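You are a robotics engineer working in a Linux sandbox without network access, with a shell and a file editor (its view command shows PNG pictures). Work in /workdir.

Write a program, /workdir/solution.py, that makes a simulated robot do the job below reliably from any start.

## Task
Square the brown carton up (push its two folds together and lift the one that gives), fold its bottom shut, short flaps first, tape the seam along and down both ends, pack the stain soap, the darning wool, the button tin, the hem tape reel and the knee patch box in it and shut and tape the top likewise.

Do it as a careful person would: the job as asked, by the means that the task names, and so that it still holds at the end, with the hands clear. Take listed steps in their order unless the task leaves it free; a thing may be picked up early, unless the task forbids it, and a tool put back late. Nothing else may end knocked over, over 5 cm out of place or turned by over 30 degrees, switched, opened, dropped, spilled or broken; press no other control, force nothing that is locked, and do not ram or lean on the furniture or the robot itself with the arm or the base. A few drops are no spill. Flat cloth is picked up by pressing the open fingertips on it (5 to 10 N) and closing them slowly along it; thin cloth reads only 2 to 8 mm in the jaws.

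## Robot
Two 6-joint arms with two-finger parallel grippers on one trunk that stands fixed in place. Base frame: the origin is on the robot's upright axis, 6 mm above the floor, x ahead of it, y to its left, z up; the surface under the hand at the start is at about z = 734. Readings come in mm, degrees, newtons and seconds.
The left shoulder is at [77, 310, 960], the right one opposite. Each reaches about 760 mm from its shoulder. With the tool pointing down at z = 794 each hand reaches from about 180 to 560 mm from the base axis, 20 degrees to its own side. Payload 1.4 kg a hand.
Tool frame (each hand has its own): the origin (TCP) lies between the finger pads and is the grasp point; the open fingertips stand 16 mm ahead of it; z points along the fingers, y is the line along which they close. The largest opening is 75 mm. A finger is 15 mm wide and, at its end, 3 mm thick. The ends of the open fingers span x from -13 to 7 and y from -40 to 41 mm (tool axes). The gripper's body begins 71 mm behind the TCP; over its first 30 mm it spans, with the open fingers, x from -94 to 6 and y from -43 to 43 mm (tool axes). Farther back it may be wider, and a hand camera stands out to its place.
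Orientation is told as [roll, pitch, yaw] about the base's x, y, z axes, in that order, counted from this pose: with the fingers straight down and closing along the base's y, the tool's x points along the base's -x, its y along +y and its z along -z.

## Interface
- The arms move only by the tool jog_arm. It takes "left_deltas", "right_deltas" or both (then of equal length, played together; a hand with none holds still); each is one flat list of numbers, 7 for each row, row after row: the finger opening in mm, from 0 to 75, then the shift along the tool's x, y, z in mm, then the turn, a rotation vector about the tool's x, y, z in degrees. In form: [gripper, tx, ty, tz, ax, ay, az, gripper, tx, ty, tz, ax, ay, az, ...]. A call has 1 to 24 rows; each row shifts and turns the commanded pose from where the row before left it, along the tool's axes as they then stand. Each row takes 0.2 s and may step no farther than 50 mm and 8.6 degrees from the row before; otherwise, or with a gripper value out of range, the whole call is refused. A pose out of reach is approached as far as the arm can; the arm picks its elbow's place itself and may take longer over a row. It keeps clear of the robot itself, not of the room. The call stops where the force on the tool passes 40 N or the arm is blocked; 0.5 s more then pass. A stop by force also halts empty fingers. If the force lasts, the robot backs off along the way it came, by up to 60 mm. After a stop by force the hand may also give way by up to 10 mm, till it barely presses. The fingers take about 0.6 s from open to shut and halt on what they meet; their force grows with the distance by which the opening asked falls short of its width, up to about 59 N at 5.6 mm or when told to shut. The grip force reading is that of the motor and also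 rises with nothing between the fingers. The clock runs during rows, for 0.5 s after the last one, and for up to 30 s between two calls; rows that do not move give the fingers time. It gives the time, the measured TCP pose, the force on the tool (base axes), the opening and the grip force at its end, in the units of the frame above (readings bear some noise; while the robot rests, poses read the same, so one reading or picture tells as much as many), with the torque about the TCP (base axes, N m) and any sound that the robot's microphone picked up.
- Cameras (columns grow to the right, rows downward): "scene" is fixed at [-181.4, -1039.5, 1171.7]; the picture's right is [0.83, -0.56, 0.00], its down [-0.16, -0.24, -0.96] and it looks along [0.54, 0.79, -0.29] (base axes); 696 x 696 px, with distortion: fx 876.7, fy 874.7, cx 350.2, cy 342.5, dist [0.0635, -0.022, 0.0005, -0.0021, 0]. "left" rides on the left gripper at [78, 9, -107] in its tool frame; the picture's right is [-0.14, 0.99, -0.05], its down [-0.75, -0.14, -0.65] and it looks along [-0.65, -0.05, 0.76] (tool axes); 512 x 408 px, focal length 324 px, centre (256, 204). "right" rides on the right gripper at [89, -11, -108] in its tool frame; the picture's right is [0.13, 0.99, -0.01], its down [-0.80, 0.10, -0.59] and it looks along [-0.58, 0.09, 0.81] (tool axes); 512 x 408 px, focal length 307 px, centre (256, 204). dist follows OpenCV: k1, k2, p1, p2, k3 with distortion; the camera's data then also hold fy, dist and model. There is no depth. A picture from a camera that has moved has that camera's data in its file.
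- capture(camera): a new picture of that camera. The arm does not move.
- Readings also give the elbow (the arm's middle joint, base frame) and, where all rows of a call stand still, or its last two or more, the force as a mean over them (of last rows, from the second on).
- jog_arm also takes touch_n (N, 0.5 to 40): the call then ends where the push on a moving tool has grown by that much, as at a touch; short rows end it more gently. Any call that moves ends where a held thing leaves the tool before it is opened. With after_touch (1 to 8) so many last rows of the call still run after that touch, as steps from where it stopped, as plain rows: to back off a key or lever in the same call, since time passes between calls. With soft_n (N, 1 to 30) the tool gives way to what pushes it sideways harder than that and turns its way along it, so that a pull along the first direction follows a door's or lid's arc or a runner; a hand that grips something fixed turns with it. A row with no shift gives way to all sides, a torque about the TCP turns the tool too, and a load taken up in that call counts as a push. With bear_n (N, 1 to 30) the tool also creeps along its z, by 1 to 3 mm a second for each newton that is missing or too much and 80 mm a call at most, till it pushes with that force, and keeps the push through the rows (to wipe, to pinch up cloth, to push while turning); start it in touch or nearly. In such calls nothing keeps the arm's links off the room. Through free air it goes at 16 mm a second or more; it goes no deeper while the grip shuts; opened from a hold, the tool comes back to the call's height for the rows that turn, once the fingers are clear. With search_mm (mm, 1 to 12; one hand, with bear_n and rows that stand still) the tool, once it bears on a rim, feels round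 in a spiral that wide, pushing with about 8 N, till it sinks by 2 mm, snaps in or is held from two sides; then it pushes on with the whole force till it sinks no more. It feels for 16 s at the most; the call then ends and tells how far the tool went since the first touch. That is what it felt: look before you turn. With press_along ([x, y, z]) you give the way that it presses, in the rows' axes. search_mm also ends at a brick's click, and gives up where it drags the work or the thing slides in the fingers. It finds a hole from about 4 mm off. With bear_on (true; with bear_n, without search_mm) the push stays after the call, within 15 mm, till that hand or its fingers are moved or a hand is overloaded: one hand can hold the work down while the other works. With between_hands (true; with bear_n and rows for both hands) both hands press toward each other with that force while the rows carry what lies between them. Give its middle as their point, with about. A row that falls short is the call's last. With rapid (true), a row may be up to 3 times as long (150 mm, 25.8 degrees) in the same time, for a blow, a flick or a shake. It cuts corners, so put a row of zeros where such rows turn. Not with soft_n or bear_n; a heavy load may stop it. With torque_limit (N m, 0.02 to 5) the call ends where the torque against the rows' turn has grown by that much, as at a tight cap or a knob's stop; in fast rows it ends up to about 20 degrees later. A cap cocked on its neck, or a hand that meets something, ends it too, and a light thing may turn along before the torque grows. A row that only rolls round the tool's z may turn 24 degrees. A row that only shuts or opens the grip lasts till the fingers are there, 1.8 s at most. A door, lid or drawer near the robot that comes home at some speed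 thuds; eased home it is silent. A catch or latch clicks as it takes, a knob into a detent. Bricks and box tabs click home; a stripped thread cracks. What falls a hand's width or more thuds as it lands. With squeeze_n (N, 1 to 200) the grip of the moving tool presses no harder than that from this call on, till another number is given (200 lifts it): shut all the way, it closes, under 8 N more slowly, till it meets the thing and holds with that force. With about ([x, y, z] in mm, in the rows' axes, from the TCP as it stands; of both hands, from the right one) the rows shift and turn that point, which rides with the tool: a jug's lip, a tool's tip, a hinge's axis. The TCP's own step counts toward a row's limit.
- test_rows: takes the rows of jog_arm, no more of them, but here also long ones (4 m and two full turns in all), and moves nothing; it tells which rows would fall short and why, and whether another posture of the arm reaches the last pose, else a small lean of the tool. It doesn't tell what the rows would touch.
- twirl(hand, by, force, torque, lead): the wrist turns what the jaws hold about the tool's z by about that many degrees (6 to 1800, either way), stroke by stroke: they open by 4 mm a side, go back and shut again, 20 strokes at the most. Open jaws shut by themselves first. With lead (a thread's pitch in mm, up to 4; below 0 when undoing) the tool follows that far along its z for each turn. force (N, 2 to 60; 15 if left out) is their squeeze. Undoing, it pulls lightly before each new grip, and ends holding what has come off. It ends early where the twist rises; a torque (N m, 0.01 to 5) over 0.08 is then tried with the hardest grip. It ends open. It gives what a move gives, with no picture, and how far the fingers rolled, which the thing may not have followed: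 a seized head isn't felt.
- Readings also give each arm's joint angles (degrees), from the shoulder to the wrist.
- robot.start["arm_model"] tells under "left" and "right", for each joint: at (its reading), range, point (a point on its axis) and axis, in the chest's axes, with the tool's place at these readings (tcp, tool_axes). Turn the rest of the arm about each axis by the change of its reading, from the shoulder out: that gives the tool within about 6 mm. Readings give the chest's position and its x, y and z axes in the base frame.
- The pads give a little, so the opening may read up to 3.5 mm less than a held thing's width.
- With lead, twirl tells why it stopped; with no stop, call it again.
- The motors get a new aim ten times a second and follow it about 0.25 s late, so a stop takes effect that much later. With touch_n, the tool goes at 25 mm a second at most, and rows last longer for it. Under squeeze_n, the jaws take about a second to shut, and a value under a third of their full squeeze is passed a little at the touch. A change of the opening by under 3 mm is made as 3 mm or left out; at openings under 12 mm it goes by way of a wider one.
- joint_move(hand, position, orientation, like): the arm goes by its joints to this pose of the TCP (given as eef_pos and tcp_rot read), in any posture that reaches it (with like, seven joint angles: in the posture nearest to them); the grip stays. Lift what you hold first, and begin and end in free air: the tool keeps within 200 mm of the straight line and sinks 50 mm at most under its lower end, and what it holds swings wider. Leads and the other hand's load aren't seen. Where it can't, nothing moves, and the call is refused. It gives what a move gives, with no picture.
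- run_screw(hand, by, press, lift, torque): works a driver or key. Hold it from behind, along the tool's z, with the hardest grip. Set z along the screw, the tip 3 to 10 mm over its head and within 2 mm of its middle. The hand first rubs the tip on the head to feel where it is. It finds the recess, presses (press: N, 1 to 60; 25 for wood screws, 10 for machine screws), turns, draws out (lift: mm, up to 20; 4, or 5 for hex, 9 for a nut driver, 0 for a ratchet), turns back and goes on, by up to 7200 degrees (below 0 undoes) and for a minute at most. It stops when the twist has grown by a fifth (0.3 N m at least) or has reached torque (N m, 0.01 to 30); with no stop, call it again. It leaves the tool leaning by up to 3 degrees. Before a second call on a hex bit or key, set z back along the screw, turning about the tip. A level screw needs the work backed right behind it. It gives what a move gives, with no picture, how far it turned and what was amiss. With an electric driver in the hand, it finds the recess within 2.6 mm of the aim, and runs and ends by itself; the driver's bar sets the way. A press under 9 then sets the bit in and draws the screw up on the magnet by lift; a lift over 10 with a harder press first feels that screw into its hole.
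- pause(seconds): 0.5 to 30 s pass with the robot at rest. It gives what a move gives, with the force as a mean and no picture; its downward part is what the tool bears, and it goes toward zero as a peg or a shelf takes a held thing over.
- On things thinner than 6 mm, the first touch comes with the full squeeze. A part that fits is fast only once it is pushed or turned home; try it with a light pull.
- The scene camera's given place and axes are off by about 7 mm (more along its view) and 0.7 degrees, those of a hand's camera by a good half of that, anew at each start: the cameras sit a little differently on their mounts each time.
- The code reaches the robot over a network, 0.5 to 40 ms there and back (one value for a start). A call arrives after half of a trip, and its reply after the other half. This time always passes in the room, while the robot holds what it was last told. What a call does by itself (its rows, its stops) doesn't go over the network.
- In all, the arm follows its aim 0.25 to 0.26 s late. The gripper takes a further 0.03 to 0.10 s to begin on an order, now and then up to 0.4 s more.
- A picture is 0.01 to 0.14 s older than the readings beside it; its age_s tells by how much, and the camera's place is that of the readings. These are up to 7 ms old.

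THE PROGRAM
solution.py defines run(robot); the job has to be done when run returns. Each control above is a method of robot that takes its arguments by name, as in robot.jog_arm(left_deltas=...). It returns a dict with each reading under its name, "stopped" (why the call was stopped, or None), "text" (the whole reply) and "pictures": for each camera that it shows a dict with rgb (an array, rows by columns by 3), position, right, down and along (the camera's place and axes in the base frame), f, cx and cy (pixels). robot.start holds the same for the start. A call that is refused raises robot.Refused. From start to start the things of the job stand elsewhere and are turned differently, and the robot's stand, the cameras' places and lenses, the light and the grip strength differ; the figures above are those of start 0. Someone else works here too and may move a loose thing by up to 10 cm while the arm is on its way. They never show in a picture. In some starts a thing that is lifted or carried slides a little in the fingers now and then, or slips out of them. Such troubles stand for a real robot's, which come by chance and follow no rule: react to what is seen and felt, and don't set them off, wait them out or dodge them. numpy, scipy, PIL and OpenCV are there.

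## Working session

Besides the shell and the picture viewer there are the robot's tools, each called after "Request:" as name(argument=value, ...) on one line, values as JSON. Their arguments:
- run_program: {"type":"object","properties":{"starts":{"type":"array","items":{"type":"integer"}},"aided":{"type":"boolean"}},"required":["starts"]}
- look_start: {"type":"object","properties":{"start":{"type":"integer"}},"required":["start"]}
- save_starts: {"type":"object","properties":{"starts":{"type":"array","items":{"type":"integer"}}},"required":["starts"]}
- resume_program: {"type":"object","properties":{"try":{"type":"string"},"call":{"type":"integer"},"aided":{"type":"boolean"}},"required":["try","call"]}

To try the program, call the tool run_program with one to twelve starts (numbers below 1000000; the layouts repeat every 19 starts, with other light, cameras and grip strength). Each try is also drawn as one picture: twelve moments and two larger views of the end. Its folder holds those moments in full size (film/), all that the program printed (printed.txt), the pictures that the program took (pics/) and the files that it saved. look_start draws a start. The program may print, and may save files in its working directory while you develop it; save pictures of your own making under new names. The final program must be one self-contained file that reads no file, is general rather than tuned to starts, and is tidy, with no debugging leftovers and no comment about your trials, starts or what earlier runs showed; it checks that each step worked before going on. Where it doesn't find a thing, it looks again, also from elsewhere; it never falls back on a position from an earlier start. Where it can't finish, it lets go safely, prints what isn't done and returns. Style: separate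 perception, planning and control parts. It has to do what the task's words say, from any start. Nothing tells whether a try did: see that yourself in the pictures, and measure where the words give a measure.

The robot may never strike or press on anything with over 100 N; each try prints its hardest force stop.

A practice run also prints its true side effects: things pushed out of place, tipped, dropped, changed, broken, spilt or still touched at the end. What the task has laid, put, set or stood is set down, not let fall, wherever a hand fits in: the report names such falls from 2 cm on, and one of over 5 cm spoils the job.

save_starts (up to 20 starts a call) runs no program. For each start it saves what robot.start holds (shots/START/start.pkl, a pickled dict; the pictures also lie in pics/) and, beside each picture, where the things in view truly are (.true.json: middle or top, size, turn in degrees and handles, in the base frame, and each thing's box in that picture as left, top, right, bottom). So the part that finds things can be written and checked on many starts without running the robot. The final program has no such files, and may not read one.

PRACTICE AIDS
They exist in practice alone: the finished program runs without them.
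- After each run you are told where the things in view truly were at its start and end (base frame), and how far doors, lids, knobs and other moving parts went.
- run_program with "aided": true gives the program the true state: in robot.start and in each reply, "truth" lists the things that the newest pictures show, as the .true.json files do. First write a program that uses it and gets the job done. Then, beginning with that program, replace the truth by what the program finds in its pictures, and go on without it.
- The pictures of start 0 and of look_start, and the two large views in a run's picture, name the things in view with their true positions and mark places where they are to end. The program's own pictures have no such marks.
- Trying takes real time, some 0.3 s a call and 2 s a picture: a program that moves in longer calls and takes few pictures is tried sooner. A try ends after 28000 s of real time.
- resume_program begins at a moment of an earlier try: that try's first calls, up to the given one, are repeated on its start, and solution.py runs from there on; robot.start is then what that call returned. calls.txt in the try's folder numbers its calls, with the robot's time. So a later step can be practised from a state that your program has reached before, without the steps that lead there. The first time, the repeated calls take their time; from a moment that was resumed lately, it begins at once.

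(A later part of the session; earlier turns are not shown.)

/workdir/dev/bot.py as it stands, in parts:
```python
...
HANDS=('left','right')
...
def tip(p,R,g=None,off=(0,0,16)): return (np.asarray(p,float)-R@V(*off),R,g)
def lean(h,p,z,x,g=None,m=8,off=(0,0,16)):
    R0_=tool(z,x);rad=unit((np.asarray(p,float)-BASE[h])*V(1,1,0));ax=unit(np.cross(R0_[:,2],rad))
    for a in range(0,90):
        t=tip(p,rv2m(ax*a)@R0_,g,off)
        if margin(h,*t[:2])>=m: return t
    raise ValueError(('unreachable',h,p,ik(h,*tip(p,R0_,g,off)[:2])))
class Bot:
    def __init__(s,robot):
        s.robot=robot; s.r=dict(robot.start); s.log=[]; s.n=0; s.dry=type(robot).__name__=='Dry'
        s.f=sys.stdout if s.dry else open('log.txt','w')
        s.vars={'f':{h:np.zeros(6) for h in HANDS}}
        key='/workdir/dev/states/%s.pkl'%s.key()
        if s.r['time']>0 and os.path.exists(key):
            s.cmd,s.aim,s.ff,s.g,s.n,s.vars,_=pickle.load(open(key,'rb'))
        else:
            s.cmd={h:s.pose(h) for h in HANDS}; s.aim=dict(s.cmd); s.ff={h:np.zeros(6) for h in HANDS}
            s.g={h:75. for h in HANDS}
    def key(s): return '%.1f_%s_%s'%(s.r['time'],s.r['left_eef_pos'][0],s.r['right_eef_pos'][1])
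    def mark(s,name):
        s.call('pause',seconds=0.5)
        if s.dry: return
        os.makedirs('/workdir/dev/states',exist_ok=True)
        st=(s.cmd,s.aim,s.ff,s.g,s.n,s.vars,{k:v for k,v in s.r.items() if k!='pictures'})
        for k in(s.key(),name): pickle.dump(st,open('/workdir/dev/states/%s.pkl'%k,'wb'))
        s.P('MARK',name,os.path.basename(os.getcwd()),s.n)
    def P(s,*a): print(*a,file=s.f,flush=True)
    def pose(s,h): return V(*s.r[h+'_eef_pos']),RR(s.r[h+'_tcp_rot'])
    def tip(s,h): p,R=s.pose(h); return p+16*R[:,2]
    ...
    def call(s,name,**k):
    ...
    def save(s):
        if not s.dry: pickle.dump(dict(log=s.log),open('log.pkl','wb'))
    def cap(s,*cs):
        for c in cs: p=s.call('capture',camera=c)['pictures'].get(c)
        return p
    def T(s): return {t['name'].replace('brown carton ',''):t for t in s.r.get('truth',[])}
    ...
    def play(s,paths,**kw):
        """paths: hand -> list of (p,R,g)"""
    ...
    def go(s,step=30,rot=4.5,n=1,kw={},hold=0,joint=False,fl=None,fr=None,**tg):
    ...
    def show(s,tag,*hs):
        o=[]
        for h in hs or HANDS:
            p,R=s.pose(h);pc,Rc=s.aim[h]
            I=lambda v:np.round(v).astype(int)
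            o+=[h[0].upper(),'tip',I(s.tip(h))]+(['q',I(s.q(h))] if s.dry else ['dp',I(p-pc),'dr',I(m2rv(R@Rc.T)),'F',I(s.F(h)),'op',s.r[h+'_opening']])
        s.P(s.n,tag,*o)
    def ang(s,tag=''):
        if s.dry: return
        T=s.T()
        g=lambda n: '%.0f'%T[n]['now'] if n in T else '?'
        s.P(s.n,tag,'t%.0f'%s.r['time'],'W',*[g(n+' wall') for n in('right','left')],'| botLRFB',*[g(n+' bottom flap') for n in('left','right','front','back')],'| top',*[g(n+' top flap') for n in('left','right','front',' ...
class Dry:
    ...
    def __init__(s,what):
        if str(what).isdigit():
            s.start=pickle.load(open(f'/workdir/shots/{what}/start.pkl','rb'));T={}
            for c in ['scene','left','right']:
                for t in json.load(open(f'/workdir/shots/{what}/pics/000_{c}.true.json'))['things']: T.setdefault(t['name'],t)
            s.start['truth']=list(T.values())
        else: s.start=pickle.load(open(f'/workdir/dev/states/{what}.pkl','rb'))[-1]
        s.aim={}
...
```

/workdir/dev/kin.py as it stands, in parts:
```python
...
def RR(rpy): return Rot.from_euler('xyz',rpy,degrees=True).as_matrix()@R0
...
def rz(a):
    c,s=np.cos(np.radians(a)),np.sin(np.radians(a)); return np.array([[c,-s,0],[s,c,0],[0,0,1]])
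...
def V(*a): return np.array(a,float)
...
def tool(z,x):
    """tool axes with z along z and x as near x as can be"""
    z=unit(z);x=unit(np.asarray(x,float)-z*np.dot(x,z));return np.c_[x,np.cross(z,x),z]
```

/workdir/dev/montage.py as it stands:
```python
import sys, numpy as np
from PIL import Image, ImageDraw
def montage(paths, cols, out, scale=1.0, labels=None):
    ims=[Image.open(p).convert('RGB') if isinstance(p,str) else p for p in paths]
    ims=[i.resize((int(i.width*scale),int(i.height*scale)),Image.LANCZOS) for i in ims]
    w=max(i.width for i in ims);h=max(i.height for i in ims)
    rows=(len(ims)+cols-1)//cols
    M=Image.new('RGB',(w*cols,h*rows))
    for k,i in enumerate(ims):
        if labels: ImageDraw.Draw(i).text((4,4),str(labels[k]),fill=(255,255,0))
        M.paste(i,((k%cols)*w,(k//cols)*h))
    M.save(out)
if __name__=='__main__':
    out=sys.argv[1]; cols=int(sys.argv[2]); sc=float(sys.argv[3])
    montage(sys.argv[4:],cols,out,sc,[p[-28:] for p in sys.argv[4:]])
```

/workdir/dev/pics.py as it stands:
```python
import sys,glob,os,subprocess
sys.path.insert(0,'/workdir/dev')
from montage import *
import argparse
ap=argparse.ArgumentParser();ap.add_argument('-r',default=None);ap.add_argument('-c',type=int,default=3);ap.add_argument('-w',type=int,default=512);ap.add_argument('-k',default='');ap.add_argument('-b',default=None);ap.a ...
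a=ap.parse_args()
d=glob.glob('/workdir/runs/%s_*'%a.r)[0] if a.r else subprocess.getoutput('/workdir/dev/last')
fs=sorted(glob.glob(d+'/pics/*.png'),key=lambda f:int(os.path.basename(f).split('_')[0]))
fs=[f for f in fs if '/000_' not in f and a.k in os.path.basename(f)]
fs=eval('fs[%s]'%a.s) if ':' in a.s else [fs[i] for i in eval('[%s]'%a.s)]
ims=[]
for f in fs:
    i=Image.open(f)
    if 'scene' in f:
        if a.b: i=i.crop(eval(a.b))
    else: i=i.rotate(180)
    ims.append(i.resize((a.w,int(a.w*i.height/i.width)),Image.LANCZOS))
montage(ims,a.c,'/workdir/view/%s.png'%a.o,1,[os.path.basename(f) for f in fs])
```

```bash
cd /workdir; cat $(dev/last)/log.txt; python3 dev/pics.py -b 80,180,480,500
```

```text
2 down L tip [483   6 748] dp [-9  7 -1] dr [1 2 0] F [-1  3  7] op 0.0 R tip [ 505 -404  750] dp [-2 -1  1] dr [0 1 0] F [-1  0  2] op 0.0
2  t6 W 2 2 | botLRFB 0 -0 0 ? | top 0 ? ? ? | [497.0, -123.0, 749.0] -88.0 0
3 push L tip [483   6 748] dp [-9  7 -1] dr [1 2 0] F [0 2 7] op 0.0 R tip [ 505 -379  751] dp [-1 -6  1] dr [ 0  0 -1] F [ 5 -6  1] op 0.0
3  t9 W 2 2 | botLRFB 0 -0 ? 0 | top 0 ? ? ? | [497.0, -121.0, 749.0] -88.0 0
4 push L tip [485   1 749] dp [-7  2  0] dr [0 1 0] F [-3  7  6] op 0.0 R tip [ 503 -362  751] dp [-3 11  1] dr [1 1 0] F [ 4 -6 -1] op 0.0
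4  t10 W 2 2 | botLRFB 0 -0 0 0 | top 0 ? ? ? | [497.0, -105.0, 749.0] -88.0 0
5 lift L tip [489  -2 749] dp [-4 -1  0] dr [0 0 0] F [-2  5  2] op 0.0 R tip [ 501 -362  786] dp [-4  8 -7] dr [1 1 0] F [ 1 -5 -3] op 0.0
5  t13 W 2 2 | botLRFB 0 -0 0 0 | top 0 ? ? ? | [496.0, -107.0, 760.0] -88.0 5
MARK lift 006_start7 6
7 9 L tip [489  -3 750] dp [-4 -2  1] dr [0 0 0] F [-2  9  3] op 0.0 R tip [ 501 -361  787] dp [-5  9 -6] dr [2 1 0] F [ 1 -8 -3] op 0.0
7  t15 W 2 2 | botLRFB 0 -0 0 0 | top 0 ? ? ? | [496.0, -107.0, 760.0] -88.0 6
8 12 L tip [489  -4 751] dp [-4 -3  1] dr [-1  0  0] F [ 0 11  1] op 0.0 R tip [ 500 -360  788] dp [-5 10 -5] dr [2 2 0] F [  1 -11  -3] op 0.0
8  t16 W 2 2 | botLRFB 0 -0 0 0 | top 0 ? ? ? | [496.0, -107.0, 760.0] -88.0 6
9 15 L tip [489  -6 751] dp [-4 -4  2] dr [-1  0  0] F [-1 13  0] op 0.0 R tip [ 501 -359  791] dp [-4 11 -3] dr [2 2 0] F [ -2 -12  -1] op 0.0
9  t17 W 2 2 | botLRFB 0 -0 0 0 | top 0 ? ? ? | [496.0, -108.0, 761.0] -88.0 6
10 18 L tip [489  -6 752] dp [-4 -5  3] dr [-1  0  0] F [-2 17  1] op 0.0 R tip [ 501 -358  791] dp [-4 12 -2] dr [2 2 0] F [  2 -15   0] op 0.0
10  t18 W 2 2 | botLRFB 0 -0 0 0 | top 0 ? ? ? | [496.0, -108.0, 761.0] -88.0 6
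11 21 L tip [489  -7 753] dp [-4 -6  3] dr [-1  0  0] F [-2 20  0] op 0.0 R tip [ 501 -357  791] dp [-4 13 -2] dr [2 2 0] F [  3 -21  -1] op 0.0
11  t19 W 2 2 | botLRFB 0 -0 0 0 | top 0 ? ? ? | [496.0, -108.0, 761.0] -88.0 6
12 24 L tip [489  -8 753] dp [-4 -7  4] dr [-1  0  0] F [-3 23  1] op 0.0 R tip [ 501 -356  792] dp [-5 14 -2] dr [3 2 0] F [ -1 -19   1] op 0.0
12  t20 W 2 2 | botLRFB 0 -0 0 0 | top 0 ? ? ? | [496.0, -108.0, 762.0] -88.0 6
13 27 L tip [489  -9 754] dp [-4 -8  4] dr [-1  0 -1] F [-1 24 -1] op 0.0 R tip [ 501 -355  792] dp [-5 15 -1] dr [3 2 1] F [  3 -25   0] op 0.0
13  t22 W 2 2 | botLRFB 0 -0 0 0 | top 0 ? ? ? | [496.0, -108.0, 762.0] -88.0 6
14 30 L tip [ 457 -105  813] dp [ -34 -100   60] dr [-19  -4 -14] F [ 0  8 -2] op 0.0 R tip [ 470 -258  833] dp [-32 108  36] dr [20 12  4] F [ 1 -8  0] op 0.0
14  t23 W 135 135 | botLRFB 0 -0 1 0 | top 1 ? 1 ? | [466.0, -190.0, 790.0] -90.0 21
MARK gave 006_start7 18
```

View /workdir/view/a.png

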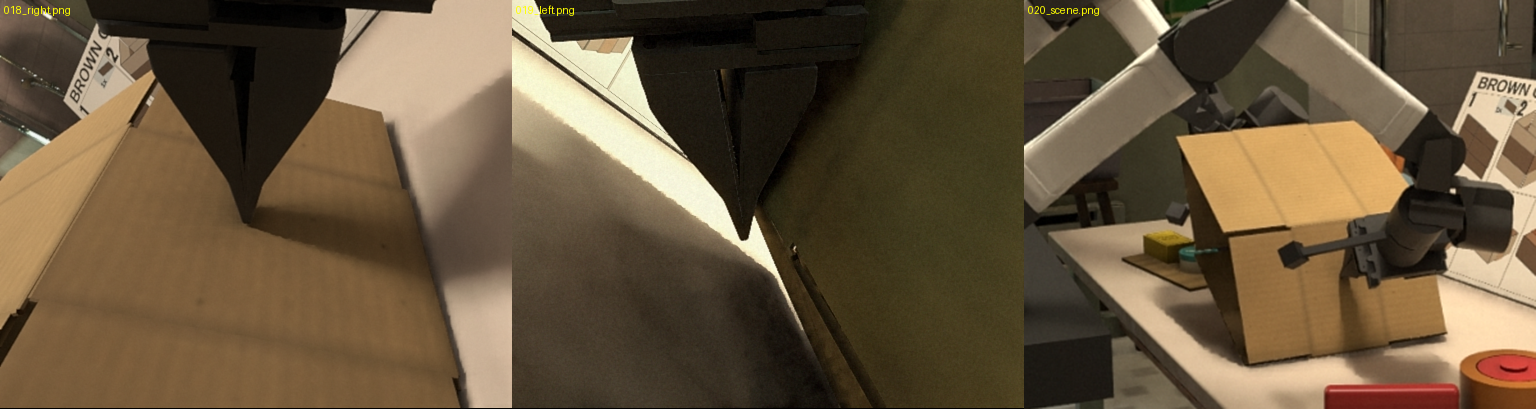

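```bash
cd /workdir
cat > dev/e3.py <<'E'
from bot import *
def run(robot):
    b=Bot(robot); c,u,v=[b.vars[k] for k in 'cuv']
    for h in HANDS: b.aim[h]=b.cmd[h]; b.vars['f'][h]=np.zeros(6); b.ff[h]*=0
    L=lambda p: lean('left',p,u*.7-Z+.4*v,-v,0); R=lambda p: lean('right',p,-u*.7-Z+.4*v,-v,0)
    pl,Rl=b.pose('left');pr,Rr=b.pose('right')
    b.go(left=(pl+10*u,Rl),right=(pr-10*u,Rr),step=8); b.ang()
    b.go(left=(pl+0*u-55*Z,Rl),step=8); b.ang()
    for k in range(1,7):
        b.go(right=(pr+k*15*u,Rr),left=(pl-8*k*u-55*Z,Rl),step=8); b.ang(k)
    for k in range(3):
        b.call('pause',seconds=3+5*k); b.ang()
    b.go(left=([350,200,900],RR([0,0,0])),right=([330,-330,950],RR([0,0,0])),joint=True)
    b.cap('right','scene'); b.ang()
    for n,t in b.T().items():
        if 'wall' in n or 'bottom' in n: b.P(t)
    b.mark('open')
    b.save()
E
dev/use e3; python3 dev/bot.py e3 gave | tail -1 | cut -c1-100
```

```text
Traceback (most recent call last):
  File "/workdir/dev/bot.py", line 134, in <module>
    import importlib; getattr(importlib.import_module(sys.argv[1]),(sys.argv[3:] or ['run'])[0])(Dry(sys.argv[2]))
                      ~~~~~~~~~~~~~~~~~~~~~~~~~~~~~~~~~~~~~~~~~~~~~~~~~~~~~~~~~~~~~~~~~~~~~~~~~~^^^^^^^^^^^^^^^^^^
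  File "/workdir/dev/e3.py", line 10, in run
    b.go(right=(pr+k*15*u,Rr),left=(pl-8*k*u-55*Z,Rl),step=8); b.ang(k)
    ~~~~^^^^^^^^^^^^^^^^^^^^^^^^^^^^^^^^^^^^^^^^^^^^^^^^^^^^^
  File "/workdir/dev/bot.py", line 101, in go
    return s.play(paths,**kw)
           ~~~~~~^^^^^^^^^^^^
  File "/workdir/dev/bot.py", line 70, in play
    if margin(h,p1,R1)<2: raise ValueError(('margin',h,k,n,p1,q1,m))
                          ^^^^^^^^^^^^^^^^^^^^^^^^^^^^^^^^^^^^^^^^^^
ValueError: ('margin', 'right', 1, 2, array([ 468.1, -342.6,  851.8]), array([-23.6,  65.7, -37.2,  86.2,  54.8, -26.5]), np.float64(29.646855254032346))
```

Request:
resume_program(try="006_start7", call=18, aided=true)

```text
start 7: the program crashed; ended at 24 s after 0 calls; force stops 0; side effects: parcel right is still touched; parcel is still touched; picture: runs/007_start7/film.png
truly, at the start (base frame, mm): brown carton middle [497.0, -123.0, 749.0], turned -88.0 degrees; stain soap middle [374.0, 167.0, 768.0], turned 13.0 degrees; brown carton inside top [452.0, -125.0, 826.0], turned -88.0 degrees; darning wool middle [472.0, 114.0, 774.0], turned 96.0 degrees; button tin middle [396.0, 86.0, 767.0], turned 166.0 degrees; hem tape reel middle [459.0, 180.0, 768.0], turned -138.0 degrees; knee patch box middle [573.0, 154.0, 765.0], turned 73.0 degrees; brown carton left bottom flap middle [411.0, -91.0, 756.0], turned to 0.0 degrees (shut 90.0, open 0.0); brown carton front bottom flap middle [408.0, -126.0, 749.0], turned to 0.0 degrees (shut 90.0, open 0.0); brown carton left wall middle [495.0, -88.0, 756.0], turned to 2.0 degrees (shut 90.0, open 0.0); brown carton back bottom flap middle [413.0, -276.0, 759.0], turned to 0.0 degrees (shut 90.0, open 0.0); brown carton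 right bottom flap middle [418.0, -311.0, 752.0], turned to -0.0 degrees (shut 90.0, open 0.0); brown carton back wall middle [502.0, -273.0, 759.0], turned to 178.0 degrees (shut 90.0, open 0.0); brown carton left top flap middle [580.0, -85.0, 756.0], turned to 0.0 degrees (shut 90.0, open 0.0); brown carton front top flap middle [585.0, -120.0, 749.0], turned to 0.0 degrees (shut 90.0, open 0.0); brown carton right wall middle [503.0, -308.0, 752.0], turned to 2.0 degrees (shut 90.0, open 0.0)
truly, at the end (base frame, mm): brown carton middle [465.0, -190.0, 790.0], turned -90.0 degrees; stain soap middle [374.0, 167.0, 768.0], turned 13.0 degrees; brown carton inside top [420.0, -218.0, 861.0], turned -90.0 degrees; darning wool middle [472.0, 114.0, 774.0], turned 96.0 degrees; button tin middle [396.0, 86.0, 767.0], turned 166.0 degrees; hem tape reel middle [459.0, 180.0, 768.0], turned -138.0 degrees; knee patch box middle [573.0, 154.0, 765.0], turned 73.0 degrees; brown carton right wall middle [464.0, -265.0, 821.0], turned to 135.0 degrees (shut 90.0, open 0.0); brown carton left wall middle [466.0, -57.0, 901.0], turned to 135.0 degrees (shut 90.0, open 0.0); brown carton right top flap middle [549.0, -265.0, 820.0], turned to 0.2 degrees (shut 90.0, open 0.0); brown carton right bottom flap middle [379.0, -264.0, 821.0], turned to -0.4 degrees (shut 90.0, open 0.0); brown carton left bottom flap middle [381.0, -57.0, 901.0], turned to 0.0 degrees (shut 90.0, open 0.0); brown carton back wall middle [465.0, -132.0, 931.0], turned to 45.0 degrees (shut 90.0, open 0.0); brown carton left top flap middle [551.0, -59.0, 901.0], turned to 1.4 degrees (shut 90.0, open 0.0); brown carton front bottom flap middle [376.0, -190.0, 791.0], turned to 1.2 degrees (shut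 90.0, open 0.0); brown carton front top flap middle [554.0, -191.0, 791.0], turned to 1.1 degrees (shut 90.0, open 0.0)
truly, parts that move: brown carton left bottom flap turns from 90 (shut) to 0 (open) degrees: 0 at the start, 0 to 0 on the way, 0 at the end; brown carton front bottom flap turns from 90 (shut) to 0 (open) degrees: 0 at the start, 0 to 1.3 on the way, 1.2 at the end; brown carton left wall turns from 90 (shut) to 0 (open) degrees: 2 at the start, 2 to 135 on the way, 135 at the end; brown carton back bottom flap turns from 90 (shut) to 0 (open) degrees: 0 at the start, 0 to 0.2 on the way, 0.2 at the end; brown carton right bottom flap turns from 90 (shut) to 0 (open) degrees: -0 at the start, -0.4 to -0 on the way, -0.4 at the end; brown carton back wall turns from 90 (shut) to 0 (open) degrees: 178 at the start, 45 to 178 on the way, 45 at the end; brown carton left top flap turns from 90 (shut) to 0 (open) degrees: 0 at the start, 0 to 1.4 on the way, 1.4 at the end; brown carton front top flap turns from 90 (shut) to 0 (open) degrees: 0 at the start, 0 to 1.2 on the way, 1.1 at the end
Traceback (most recent call last):
  File "/workdir/dev/e3.py", line 3, in run
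    b=Bot(robot); c,u,v=[b.vars[k] for k in 'cuv']
                         ~~~~~~^^^
KeyError: 'c'
```

```bash
cd /workdir; cut -c1-200 $(dev/last)/log.txt; python3 dev/pics.py -b 80,180,480,500
```

```text
Traceback (most recent call last):
  File "/workdir/dev/pics.py", line 18, in <module>
    montage(ims,a.c,'/workdir/view/%s.png'%a.o,1,[os.path.basename(f) for f in fs])
    ~~~~~~~^^^^^^^^^^^^^^^^^^^^^^^^^^^^^^^^^^^^^^^^^^^^^^^^^^^^^^^^^^^^^^^^^^^^^^^^
  File "/workdir/dev/montage.py", line 6, in montage
    w=max(i.width for i in ims);h=max(i.height for i in ims)
ValueError: max() iterable argument is empty
```

View /workdir/view/a.png

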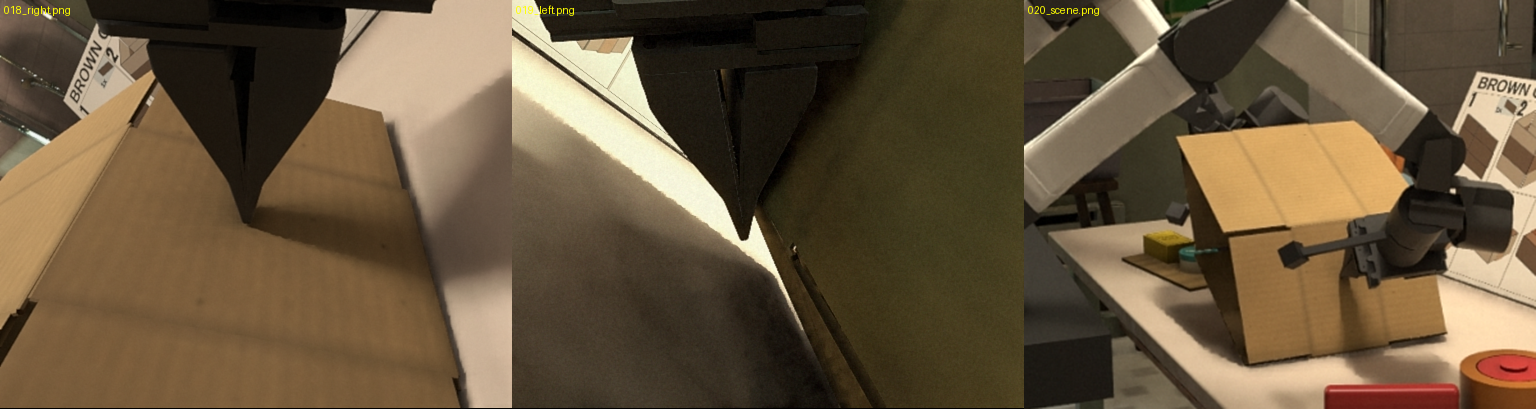

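```bash
cd /workdir; python3 - <<'E'
s=open('/workdir/dev/bot.py').read()
s=s.replace("def __init__(s,robot):\n        s.robot","def __init__(s,robot,name=None):\n        s.robot")
s=s.replace("key='/workdir/dev/states/%s.pkl'%s.key()","key='/workdir/dev/states/%s.pkl'%name")
s=s.replace("for k in(s.key(),name):","for k in(name,):")
s=s.replace("_=pickle.load(open(key,'rb'))\n","_=pickle.load(open(key,'rb'))\n            if not s.dry: s.P('resumed',s.r['time'],_['time'],V(*s.r['right_eef_pos'])-_['right_eef_pos'])\n")
open('/workdir/dev/bot.py','w').write(s)
s=open('/workdir/dev/e3.py').read()
s=s.replace("Bot(robot)","Bot(robot,'gave')").replace("right=(pr+k*15*u,Rr)","right=R(pr+k*15*u+16*Rr[:,2])")
open('/workdir/dev/e3.py','w').write(s)
E
python3 dev/bot.py e3 gave | tail -1 | cut -c1-100
```

```text
{'name': 'brown carton back bottom flap', 'centre': [376.0, -131.0, 931.0], 'handles': [[346.0, -164
```

Request:
resume_program(try="006_start7", call=18, aided=true)

```text
start 7: the program ran to its end; ended at 64 s after 15 calls; force stops 0; side effects: none; picture: runs/008_start7/film.png
truly, at the start (base frame, mm): brown carton middle [497.0, -123.0, 749.0], turned -88.0 degrees; stain soap middle [374.0, 167.0, 768.0], turned 13.0 degrees; brown carton inside top [452.0, -125.0, 826.0], turned -88.0 degrees; darning wool middle [472.0, 114.0, 774.0], turned 96.0 degrees; button tin middle [396.0, 86.0, 767.0], turned 166.0 degrees; hem tape reel middle [459.0, 180.0, 768.0], turned -138.0 degrees; knee patch box middle [573.0, 154.0, 765.0], turned 73.0 degrees; brown carton left bottom flap middle [411.0, -91.0, 756.0], turned to 0.0 degrees (shut 90.0, open 0.0); brown carton front bottom flap middle [408.0, -126.0, 749.0], turned to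 0.0 degrees (shut 90.0, open 0.0); brown carton left wall middle [495.0, -88.0, 756.0], turned to 2.0 degrees (shut 90.0, open 0.0); brown carton back bottom flap middle [413.0, -276.0, 759.0], turned to 0.0 degrees (shut 90.0, open 0.0); brown carton right bottom flap middle [418.0, -311.0, 752.0], turned to -0.0 degrees (shut 90.0, open 0.0); brown carton back wall middle [502.0, -273.0, 759.0], turned to 178.0 degrees (shut 90.0, open 0.0); brown carton left top flap middle [580.0, -85.0, 756.0], turned to 0.0 degrees (shut 90.0, open 0.0); brown carton front top flap middle [585.0, -120.0, 749.0], turned to 0.0 degrees (shut 90.0, open 0.0); brown carton right wall middle [503.0, -308.0, 752.0], turned to 2.0 degrees (shut 90.0, open 0.0)
truly, at the end (base frame, mm): brown carton middle [460.0, -185.0, 749.0], turned -90.0 degrees; stain soap middle [374.0, 167.0, 768.0], turned 13.0 degrees; button tin middle [396.0, 86.0, 767.0], turned 166.0 degrees; brown carton right bottom flap middle [375.0, -307.0, 825.0], turned to -0.4 degrees (shut 90.0, open 0.0); brown carton back bottom flap middle [371.0, -205.0, 902.0], turned to 0.2 degrees (shut 90.0, open 0.0); brown carton right wall middle [460.0, -307.0, 826.0], turned to 82.7 degrees (shut 90.0, open 0.0); brown carton back wall middle [460.0, -204.0, 902.0], turned to 97.3 degrees (shut 90.0, open 0.0); goods board middle [474.0, 135.0, 751.0], turned -74.0 degrees; brown carton right top flap middle [545.0, -306.0, 825.0], turned to 0.2 degrees (shut 90.0, open 0.0); brown carton front bottom flap middle [371.0, -186.0, 750.0], turned to 1.2 degrees (shut 90.0, open 0.0); brown carton back top flap middle [549.0, -204.0, 902.0], turned to 0.3 degrees (shut 90.0, open 0.0); brown carton left bottom flap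 middle [375.0, -83.0, 826.0], turned to 0.0 degrees (shut 90.0, open 0.0); brown carton left wall middle [460.0, -83.0, 826.0], turned to 82.7 degrees (shut 90.0, open 0.0); brown carton front top flap middle [549.0, -185.0, 750.0], turned to 1.1 degrees (shut 90.0, open 0.0); red tape gun middle [508.0, -522.0, 777.0], turned -21.0 degrees; brown carton left top flap middle [545.0, -84.0, 826.0], turned to 1.4 degrees (shut 90.0, open 0.0)
truly, parts that move: brown carton left bottom flap turns from 90 (shut) to 0 (open) degrees: 0 at the start, 0 to 0 on the way, 0 at the end; brown carton front bottom flap turns from 90 (shut) to 0 (open) degrees: 0 at the start, 0 to 1.2 on the way, 1.2 at the end; brown carton left wall turns from 90 (shut) to 0 (open) degrees: 2 at the start, 2 to 135 on the way, 82.7 at the end; brown carton back bottom flap turns from 90 (shut) to 0 (open) degrees: 0 at the start, 0 to 0.2 on the way, 0.2 at the end; brown carton right bottom flap turns from 90 (shut) to 0 (open) degrees: -0 at the start, -0.4 to -0 on the way, -0.4 at the end; brown carton back wall turns from 90 (shut) to 0 (open) degrees: 178 at the start, 45 to 178 on the way, 97.3 at the end; brown carton left top flap turns from 90 (shut) to 0 (open) degrees: 0 at the start, 0 to 1.4 on the way, 1.4 at the end; brown carton front top flap turns from 90 (shut) to 0 (open) degrees: 0 at the start, 0 to 1.1 on the way, 1.1 at the end
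```

```bash
cd /workdir; cut -c1-200 $(dev/last)/log.txt; python3 dev/pics.py -b 80,180,480,500
```

```text
resumed 23.6 23.6 [ 0.1 -0.1 -0.1]
19  t26 W 135 135 | botLRFB 0 -0 1 0 | top 1 0 1 0 | [465.0, -189.0, 787.0] -90.0 20
20  t28 W 122 122 | botLRFB 0 -0 1 0 | top 1 0 1 0 | [467.0, -184.0, 762.0] -92.0 6
21 1 t29 W 112 112 | botLRFB 0 -0 1 0 | top 1 0 1 0 | [462.0, -183.0, 760.0] -91.0 6
22 2 t30 W 103 103 | botLRFB 0 -0 1 0 | top 1 0 1 0 | [462.0, -183.0, 759.0] -91.0 5
23 3 t31 W 92 92 | botLRFB 0 -0 1 0 | top 1 0 1 0 | [460.0, -182.0, 756.0] -90.0 4
24 4 t32 W 83 83 | botLRFB 0 -0 1 0 | top 1 0 1 0 | [460.0, -185.0, 751.0] -90.0 1
25 5 t33 W 83 83 | botLRFB 0 -0 1 0 | top 1 0 1 0 | [460.0, -185.0, 749.0] -90.0 0
26 6 t34 W 83 83 | botLRFB 0 -0 1 0 | top 1 0 1 0 | [460.0, -185.0, 749.0] -90.0 0
27  t38 W 83 83 | botLRFB 0 -0 1 0 | top 1 0 1 0 | [460.0, -185.0, 749.0] -90.0 0
28  t46 W 83 83 | botLRFB 0 -0 1 0 | top 1 0 1 0 | [460.0, -185.0, 749.0] -90.0 0
29  t60 W 83 83 | botLRFB 0 -0 1 0 | top 1 0 1 0 | [460.0, -185.0, 749.0] -90.0 0
32  t63 W 83 83 | botLRFB 0 -0 1 0 | top 1 0 1 0 | [460.0, -185.0, 749.0] -90.0 0
{'name': 'brown carton right bottom flap', 'centre': [375.0, -307.0, 825.0], 'handles': [[346.0, -304.0, 802.0]], 'moves': 'turns', 'axis': [0.0, 0.13, -0.99], 'pivot': [414.0, -307.0, 825.0], 'now': 
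{'name': 'brown carton back bottom flap', 'centre': [371.0, -205.0, 902.0], 'handles': [[342.0, -240.0, 902.0]], 'moves': 'turns', 'axis': [0.0, -1.0, 0.0], 'pivot': [409.0, -204.0, 902.0], 'now': 0.2
{'name': 'brown carton right wall', 'centre': [460.0, -307.0, 826.0], 'moves': 'turns', 'axis': [-1.0, 0.0, 0.0], 'pivot': [460.0, -295.0, 751.0], 'now': 82.7, 'shut_open': [90.0, 0.0]}
{'name': 'brown carton back wall', 'centre': [460.0, -204.0, 902.0], 'moves': 'turns', 'axis': [-1.0, 0.0, 0.0], 'pivot': [460.0, -314.0, 900.0], 'now': 97.3, 'shut_open': [90.0, 0.0]}
{'name': 'brown carton front bottom flap', 'centre': [371.0, -186.0, 750.0], 'handles': [[341.0, -150.0, 751.0]], 'moves': 'turns', 'axis': [0.0, 1.0, 0.0], 'pivot': [409.0, -186.0, 749.0], 'now': 1.2
{'name': 'brown carton left bottom flap', 'centre': [375.0, -83.0, 826.0], 'handles': [[345.0, -86.0, 850.0]], 'moves': 'turns', 'axis': [0.0, -0.13, 0.99], 'pivot': [413.0, -83.0, 826.0], 'now': 0.0,
{'name': 'brown carton left wall', 'centre': [460.0, -83.0, 826.0], 'moves': 'turns', 'axis': [-1.0, 0.0, 0.0], 'pivot': [460.0, -94.0, 900.0], 'now': 82.7, 'shut_open': [90.0, 0.0]}
MARK open 008_start7 33
```

View /workdir/view/a.png

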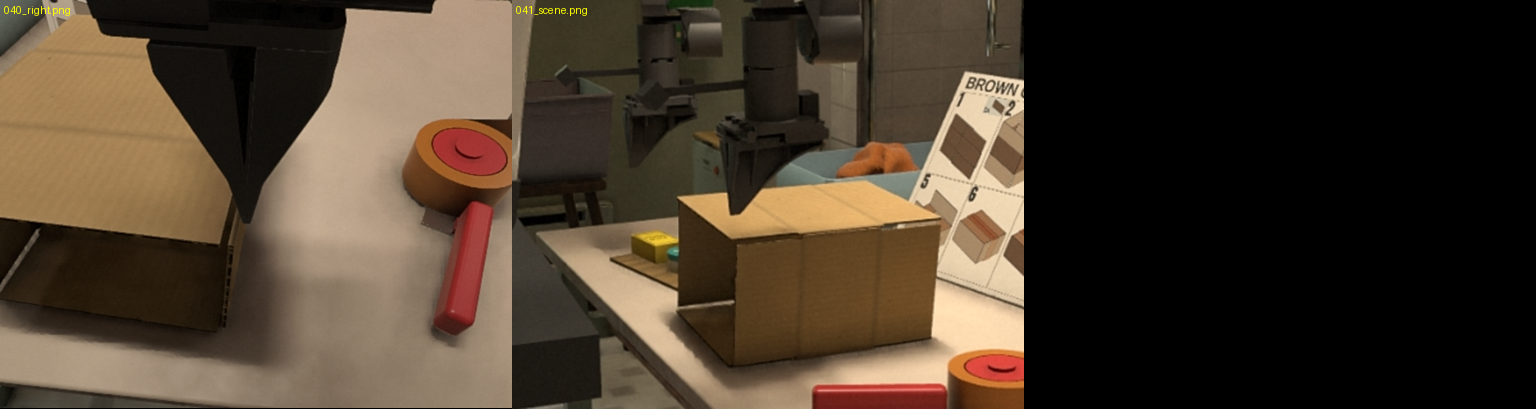

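```bash
cd /workdir
cat > dev/e4.py <<'E'
from bot import *
cs=lambda a:(np.cos(np.radians(a)),np.sin(np.radians(a)))
def run(robot):
    b=Bot(robot,'open'); X=V(1,0,0);Y=V(0,1,0)
    b.cap('scene')
    # left presses on top near the left wall
    RL=tool(V(.5,-.6,-1),-X)
    R=tool(V(1.2,0,-1),-X);H=V(409,-220,902)
    arc=lambda a:tip(H+50*V(-cs(a)[0],0,-cs(a)[1])+3*V(-cs(a)[1],0,cs(a)[0]),R)
    b.go(right=tip(H+V(-50,0,50),R),joint=True); b.go(right=arc(-20))
    def sweep(a0,a1):
        n=int(abs(a1-a0)/5);b.play({'right':[arc(a) for a in np.linspace(a0,a1,n+1)[1:]]}); b.ang(a1)
    for a in(30,60,90):
        sweep(-20,a); b.show('', 'right'); sweep(a,-20)
    b.cap('scene')
    b.go(left=lean('left',V(465,-105,960),RL[:,2],-X),joint=True)
    b.go(left=lean('left',V(465,-105,903),RL[:,2],-X),step=8,fl=-5*Z); b.show('press'); b.ang()
    for a in(90,110):
        sweep(-20,a); b.show('', 'right'); b.cap('scene'); sweep(a,-20)
    sweep(-20,90); b.call('pause',seconds=15); b.ang(); sweep(90,-20)
    b.call('pause',seconds=10); b.ang()
    b.save()
E
dev/use e4; python3 dev/bot.py e4 open | tail -3 | cut -c1-200
```

```text
45 press L tip [ 465 -105  903] q [-40  40 -17  29  -6 -48] R tip [ 363 -220  922] q [ 23 -24  56  10 -17  15]
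46  R tip [ 406 -220  852] q [ 19  -3  60 -15 -14  12]
50  R tip [ 423 -220  854] q [ 18   1  56 -15 -13  12]
```

Request:
resume_program(try="008_start7", call=33, aided=true)

```text
start 7: the program ran to its end; ended at 154 s after 24 calls; force stops 0; side effects: none; picture: runs/009_start7/film.png
truly, at the start (base frame, mm): brown carton middle [497.0, -123.0, 749.0], turned -88.0 degrees; stain soap middle [374.0, 167.0, 768.0], turned 13.0 degrees; brown carton inside top [452.0, -125.0, 826.0], turned -88.0 degrees; darning wool middle [472.0, 114.0, 774.0], turned 96.0 degrees; button tin middle [396.0, 86.0, 767.0], turned 166.0 degrees; hem tape reel middle [459.0, 180.0, 768.0], turned -138.0 degrees; knee patch box middle [573.0, 154.0, 765.0], turned 73.0 degrees; brown carton left bottom flap middle [411.0, -91.0, 756.0], turned to 0.0 degrees (shut 90.0, open 0.0); brown carton front bottom flap middle [408.0, -126.0, 749.0], turned to 0.0 degrees (shut 90.0, open 0.0); brown carton left wall middle [495.0, -88.0, 756.0], turned to 2.0 degrees (shut 90.0, open 0.0); brown carton back bottom flap middle [413.0, -276.0, 759.0], turned to 0.0 degrees (shut 90.0, open 0.0); brown carton right bottom flap middle [418.0, -311.0, 752.0], turned to -0.0 degrees (shut 90.0, open 0.0); brown carton back wall middle [502.0, -273.0, 759.0], turned to 178.0 degrees (shut 90.0, open 0.0); brown carton left top flap middle [580.0, -85.0, 756.0], turned to 0.0 degrees (shut 90.0, open 0.0); brown carton front top flap middle [585.0, -120.0, 749.0], turned to 0.0 degrees (shut 90.0, open 0.0); brown carton right wall middle [503.0, -308.0, 752.0], turned to 2.0 degrees (shut 90.0, open 0.0)
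truly, at the end (base frame, mm): brown carton middle [465.0, -186.0, 749.0], turned -90.0 degrees; stain soap middle [374.0, 167.0, 768.0], turned 13.0 degrees; darning wool middle [472.0, 114.0, 774.0], turned 96.0 degrees; button tin middle [396.0, 86.0, 767.0], turned 166.0 degrees; hem tape reel middle [459.0, 180.0, 768.0], turned -138.0 degrees; brown carton left wall middle [465.0, -120.0, 812.0], turned to 52.4 degrees (shut 90.0, open 0.0); brown carton back bottom flap middle [376.0, -277.0, 872.0], turned to 0.9 degrees (shut 90.0, open 0.0); brown carton left bottom flap middle [380.0, -120.0, 812.0], turned to 0.0 degrees (shut 90.0, open 0.0); brown carton left top flap middle [550.0, -121.0, 812.0], turned to 1.2 degrees (shut 90.0, open 0.0); brown carton back wall middle [464.0, -277.0, 872.0], turned to 127.6 degrees (shut 90.0, open 0.0); brown carton right bottom flap middle [379.0, -343.0, 809.0], turned to -0.4 degrees (shut 90.0, open 0.0); brown carton front bottom flap middle [376.0, -185.0, 750.0], turned to 1.2 degrees (shut 90.0, open 0.0); brown carton front top flap middle [554.0, -186.0, 750.0], turned to 0.8 degrees (shut 90.0, open 0.0); brown carton right wall middle [464.0, -343.0, 810.0], turned to 52.4 degrees (shut 90.0, open 0.0); brown carton back top flap middle [553.0, -278.0, 872.0], turned to 0.3 degrees (shut 90.0, open 0.0); goods board middle [474.0, 135.0, 751.0], turned -74.0 degrees
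truly, parts that move: brown carton left bottom flap turns from 90 (shut) to 0 (open) degrees: 0 at the start, 0 to 0 on the way, 0 at the end; brown carton front bottom flap turns from 90 (shut) to 0 (open) degrees: 0 at the start, 0 to 1.2 on the way, 1.2 at the end; brown carton left wall turns from 90 (shut) to 0 (open) degrees: 2 at the start, 2 to 135 on the way, 52.4 at the end; brown carton back bottom flap turns from 90 (shut) to 0 (open) degrees: 0 at the start, 0 to 0.9 on the way, 0.9 at the end; brown carton right bottom flap turns from 90 (shut) to 0 (open) degrees: -0 at the start, -0.4 to -0 on the way, -0.4 at the end; brown carton back wall turns from 90 (shut) to 0 (open) degrees: 178 at the start, 45 to 178 on the way, 127.6 at the end; brown carton left top flap turns from 90 (shut) to 0 (open) degrees: 0 at the start, 0 to 1.4 on the way, 1.2 at the end; brown carton front top flap turns from 90 (shut) to 0 (open) degrees: 0 at the start, 0 to 1.1 on the way, 0.8 at the end
```

```bash
cd /workdir; cut -c1-200 $(dev/last)/log.txt; python3 dev/pics.py -b 80,180,480,500
```

```text
resumed 64.0 64.0 [-0.1 -0.1  0. ]
37 30 t70 W 54 54 | botLRFB 0 -0 1 1 | top 1 0 1 0 | [460.0, -185.0, 749.0] -90.0 0
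37  R tip [ 364 -222  878] dp [ 0 -2 -1] dr [0 0 0] F [0 1 4] op 0.0
38 -20 t73 W 54 54 | botLRFB 0 -0 1 1 | top 1 0 1 0 | [460.0, -185.0, 749.0] -90.0 0
39 60 t77 W 42 42 | botLRFB 0 -0 1 1 | top 1 0 1 0 | [460.0, -185.0, 749.0] -90.0 0
39  R tip [ 380 -222  858] dp [-1 -2 -2] dr [0 0 0] F [-3  0  1] op 0.0
40 -20 t80 W 54 54 | botLRFB 0 -0 1 1 | top 1 0 1 0 | [460.0, -185.0, 749.0] -90.0 0
41 90 t85 W 39 39 | botLRFB 0 -0 1 1 | top 1 0 1 0 | [460.0, -185.0, 749.0] -90.0 0
41  R tip [ 405 -222  851] dp [-1 -2 -1] dr [-1  0  0] F [-4  0  2] op 0.0
42 -20 t90 W 54 54 | botLRFB 0 -0 1 1 | top 1 0 1 0 | [460.0, -185.0, 749.0] -90.0 0
45 press L tip [446 -89 872] dp [-18  15 -30] dr [5 5 0] F [0 0 2] op 0.0 R tip [ 363 -220  922] dp [-1  0  0] dr [1 0 0] F [-1  0 -3] op 0.0
45  t95 W 54 54 | botLRFB 0 -0 1 1 | top 1 ? 1 0 | [460.0, -185.0, 749.0] -90.0 0
46 90 t100 W 38 38 | botLRFB 0 -0 1 1 | top 1 0 1 0 | [460.0, -185.0, 749.0] -90.0 0
46  R tip [ 405 -221  850] dp [-1 -1 -1] dr [0 0 0] F [-4  1  1] op 0.0
48 -20 t105 W 53 53 | botLRFB 0 -0 1 1 | top 1 ? 1 0 | [460.0, -185.0, 749.0] -90.0 0
50 110 t111 W 39 39 | botLRFB 0 -0 1 1 | top 1 ? 1 0 | [465.0, -186.0, 749.0] -90.0 0
50  R tip [ 421 -220  851] dp [-2  0 -3] dr [0 0 0] F [-5  0  0] op 0.0
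53 -20 t118 W 53 53 | botLRFB 0 -0 1 1 | top 1 ? 1 0 | [465.0, -186.0, 749.0] -90.0 0
54 90 t123 W 38 38 | botLRFB 0 -0 1 1 | top 1 ? 1 0 | [465.0, -186.0, 749.0] -90.0 0
55  t138 W 38 38 | botLRFB 0 -0 1 1 | top 1 ? 1 0 | [465.0, -186.0, 749.0] -90.0 0
56 -20 t143 W 52 52 | botLRFB 0 -0 1 1 | top 1 ? 1 0 | [465.0, -186.0, 749.0] -90.0 0
57  t154 W 52 52 | botLRFB 0 -0 1 1 | top 1 ? 1 0 | [465.0, -186.0, 749.0] -90.0 0
```

View /workdir/view/a.png

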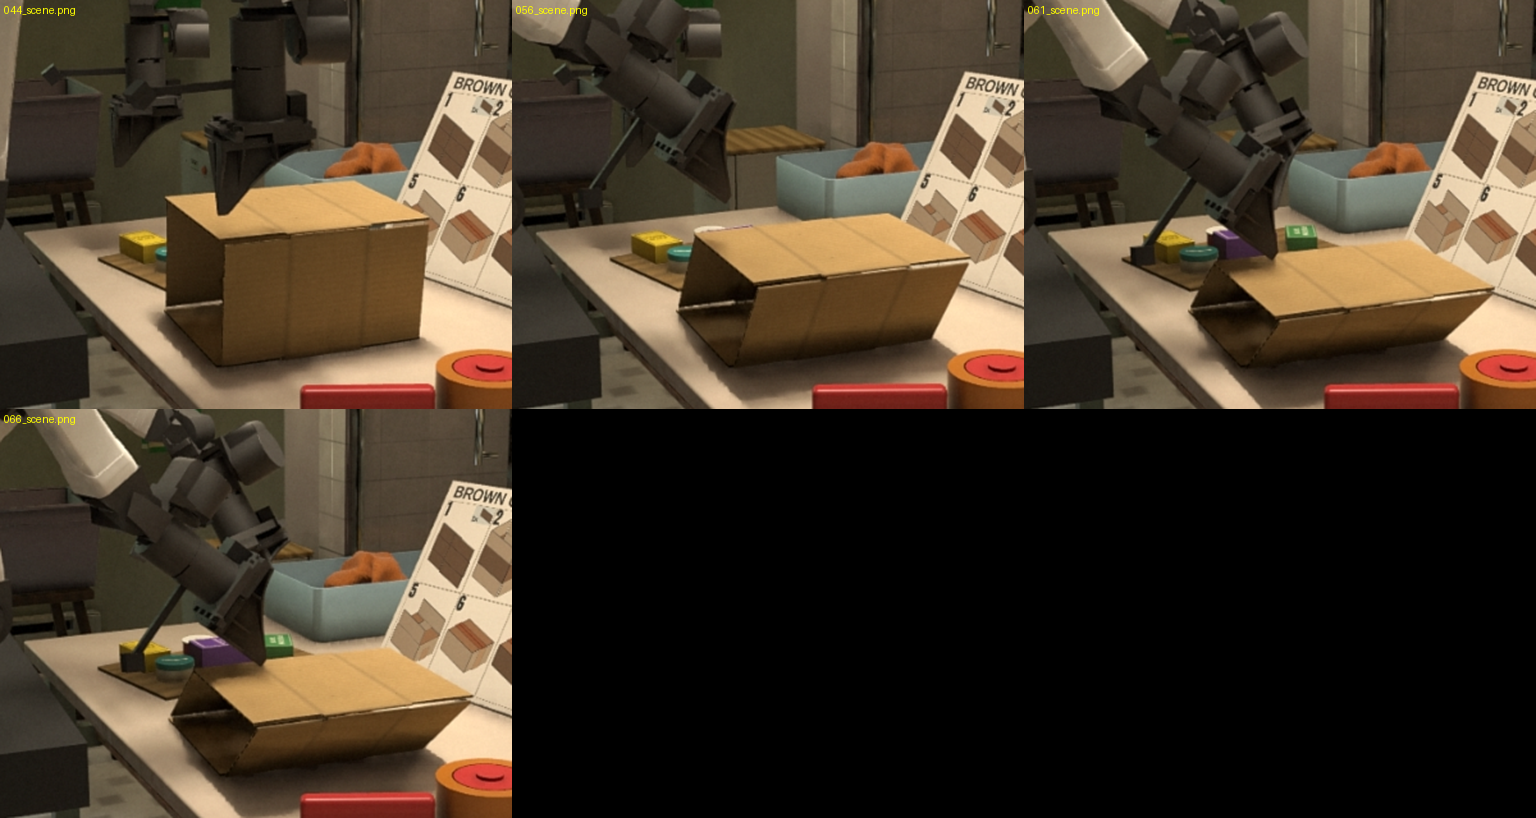

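```bash
cd /workdir
cat > dev/cam.py <<'E'
import numpy as np, cv2, json
from PIL import Image
from kin import *
def load(f):
    c={k:(np.array(v) if isinstance(v,list) else v) for k,v in json.load(open(f[:-4]+'.json')).items()}
    c['rgb']=np.array(Image.open(f).convert('RGB')); return c
def proj(c,P):
    Q=(np.asarray(P,float)-c['position'])@np.c_[c['right'],c['down'],c['along']]
    x,y=Q[...,0]/Q[...,2],Q[...,1]/Q[...,2]
    if 'dist' in c:
        k1,k2,p1,p2,k3=c['dist'];r=x*x+y*y;d=1+k1*r+k2*r*r+k3*r**3
        x,y=x*d+2*p1*x*y+p2*(r+2*x*x),y*d+p1*(r+2*y*y)+2*p2*x*y
    return np.stack([x*c['f']+c['cx'],y*c.get('fy',c['f'])+c['cy']],-1)
def ortho(c,o,ex,ey,xr,yr,s=3):
    X,Y=np.meshgrid(np.arange(xr[0],xr[1],1/s),np.arange(yr[1],yr[0],-1/s))
    uv=proj(c,o+X[...,None]*ex+Y[...,None]*ey).astype(np.float32)-.5
    im=cv2.remap(c['rgb'],uv[...,0],uv[...,1],cv2.INTER_CUBIC)
    for x in range(xr[0],xr[1],20):
        for y in range(yr[0],yr[1],20): cv2.circle(im,(int((x-xr[0])*s),int((yr[1]-y)*s)),1,(0,255,255),-1)
        cv2.putText(im,str(x),(int((x-xr[0])*s)-8,12),0,.38,(255,255,0))
    for y in range(yr[0],yr[1],20): cv2.putText(im,str(y),(0,int((yr[1]-y)*s)+4),0,.38,(255,255,0))
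    return im
E
cat > dev/e5.py <<'E'
from bot import *
def run(robot):
    b=Bot(robot,'open'); X=V(1,0,0);Y=V(0,1,0)
    c=V(508,-522,777);G=rz(-21)
    for p,z,x in [((-110,0,130),-Z-.1*G[:,0],-G[:,0]),((-20,0,110),-Z,-G[:,0]),((130,-30,70),-Z,-G[:,0])]:
        b.go(right=lean('right',c+G@V(*p),z,x,75,m=5),joint=True,hold=2); b.cap('right'); b.show('','right')
    b.go(right=lean('right',c+G@V(130,-10,75),-Z+.9*G[:,0],-G[:,1],75,m=5),joint=True,hold=2); b.cap('right'); b.show('','right')
    b.go(right=lean('right',c+G@V(130,-50,75),-Z+.9*G[:,0],G[:,1],75,m=5),joint=True,hold=2,n=36); b.cap('right'); b.show('','right')
    b.P(b.T().get('red tape gun'))
    b.save()
E
dev/use e5; python3 dev/bot.py e5 open | tail -6 | cut -c1-200
```

```text
35  R tip [ 405 -483  907] q [-27  44 -32  83  -1  -6]
37  R tip [ 489 -515  887] q [-26  56 -51  77   0  -5]
39  R tip [ 619 -597  847] q [-27  64 -50  38   0  -7]
41  R tip [ 626 -578  852] q [-22  49 -15  14   1 -91]
44  R tip [ 611 -615  852] q [-37  54 -24  19  10  78]
{'name': 'red tape gun', 'centre': [508.0, -522.0, 777.0], 'size': [307.0, 125.0, 58.0], 'yaw': -21.0, 'tilt': 0, 'foot_top_z': [748.0, 806.0], 'handles': [[414.0, -505.0, 777.0]]}
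```

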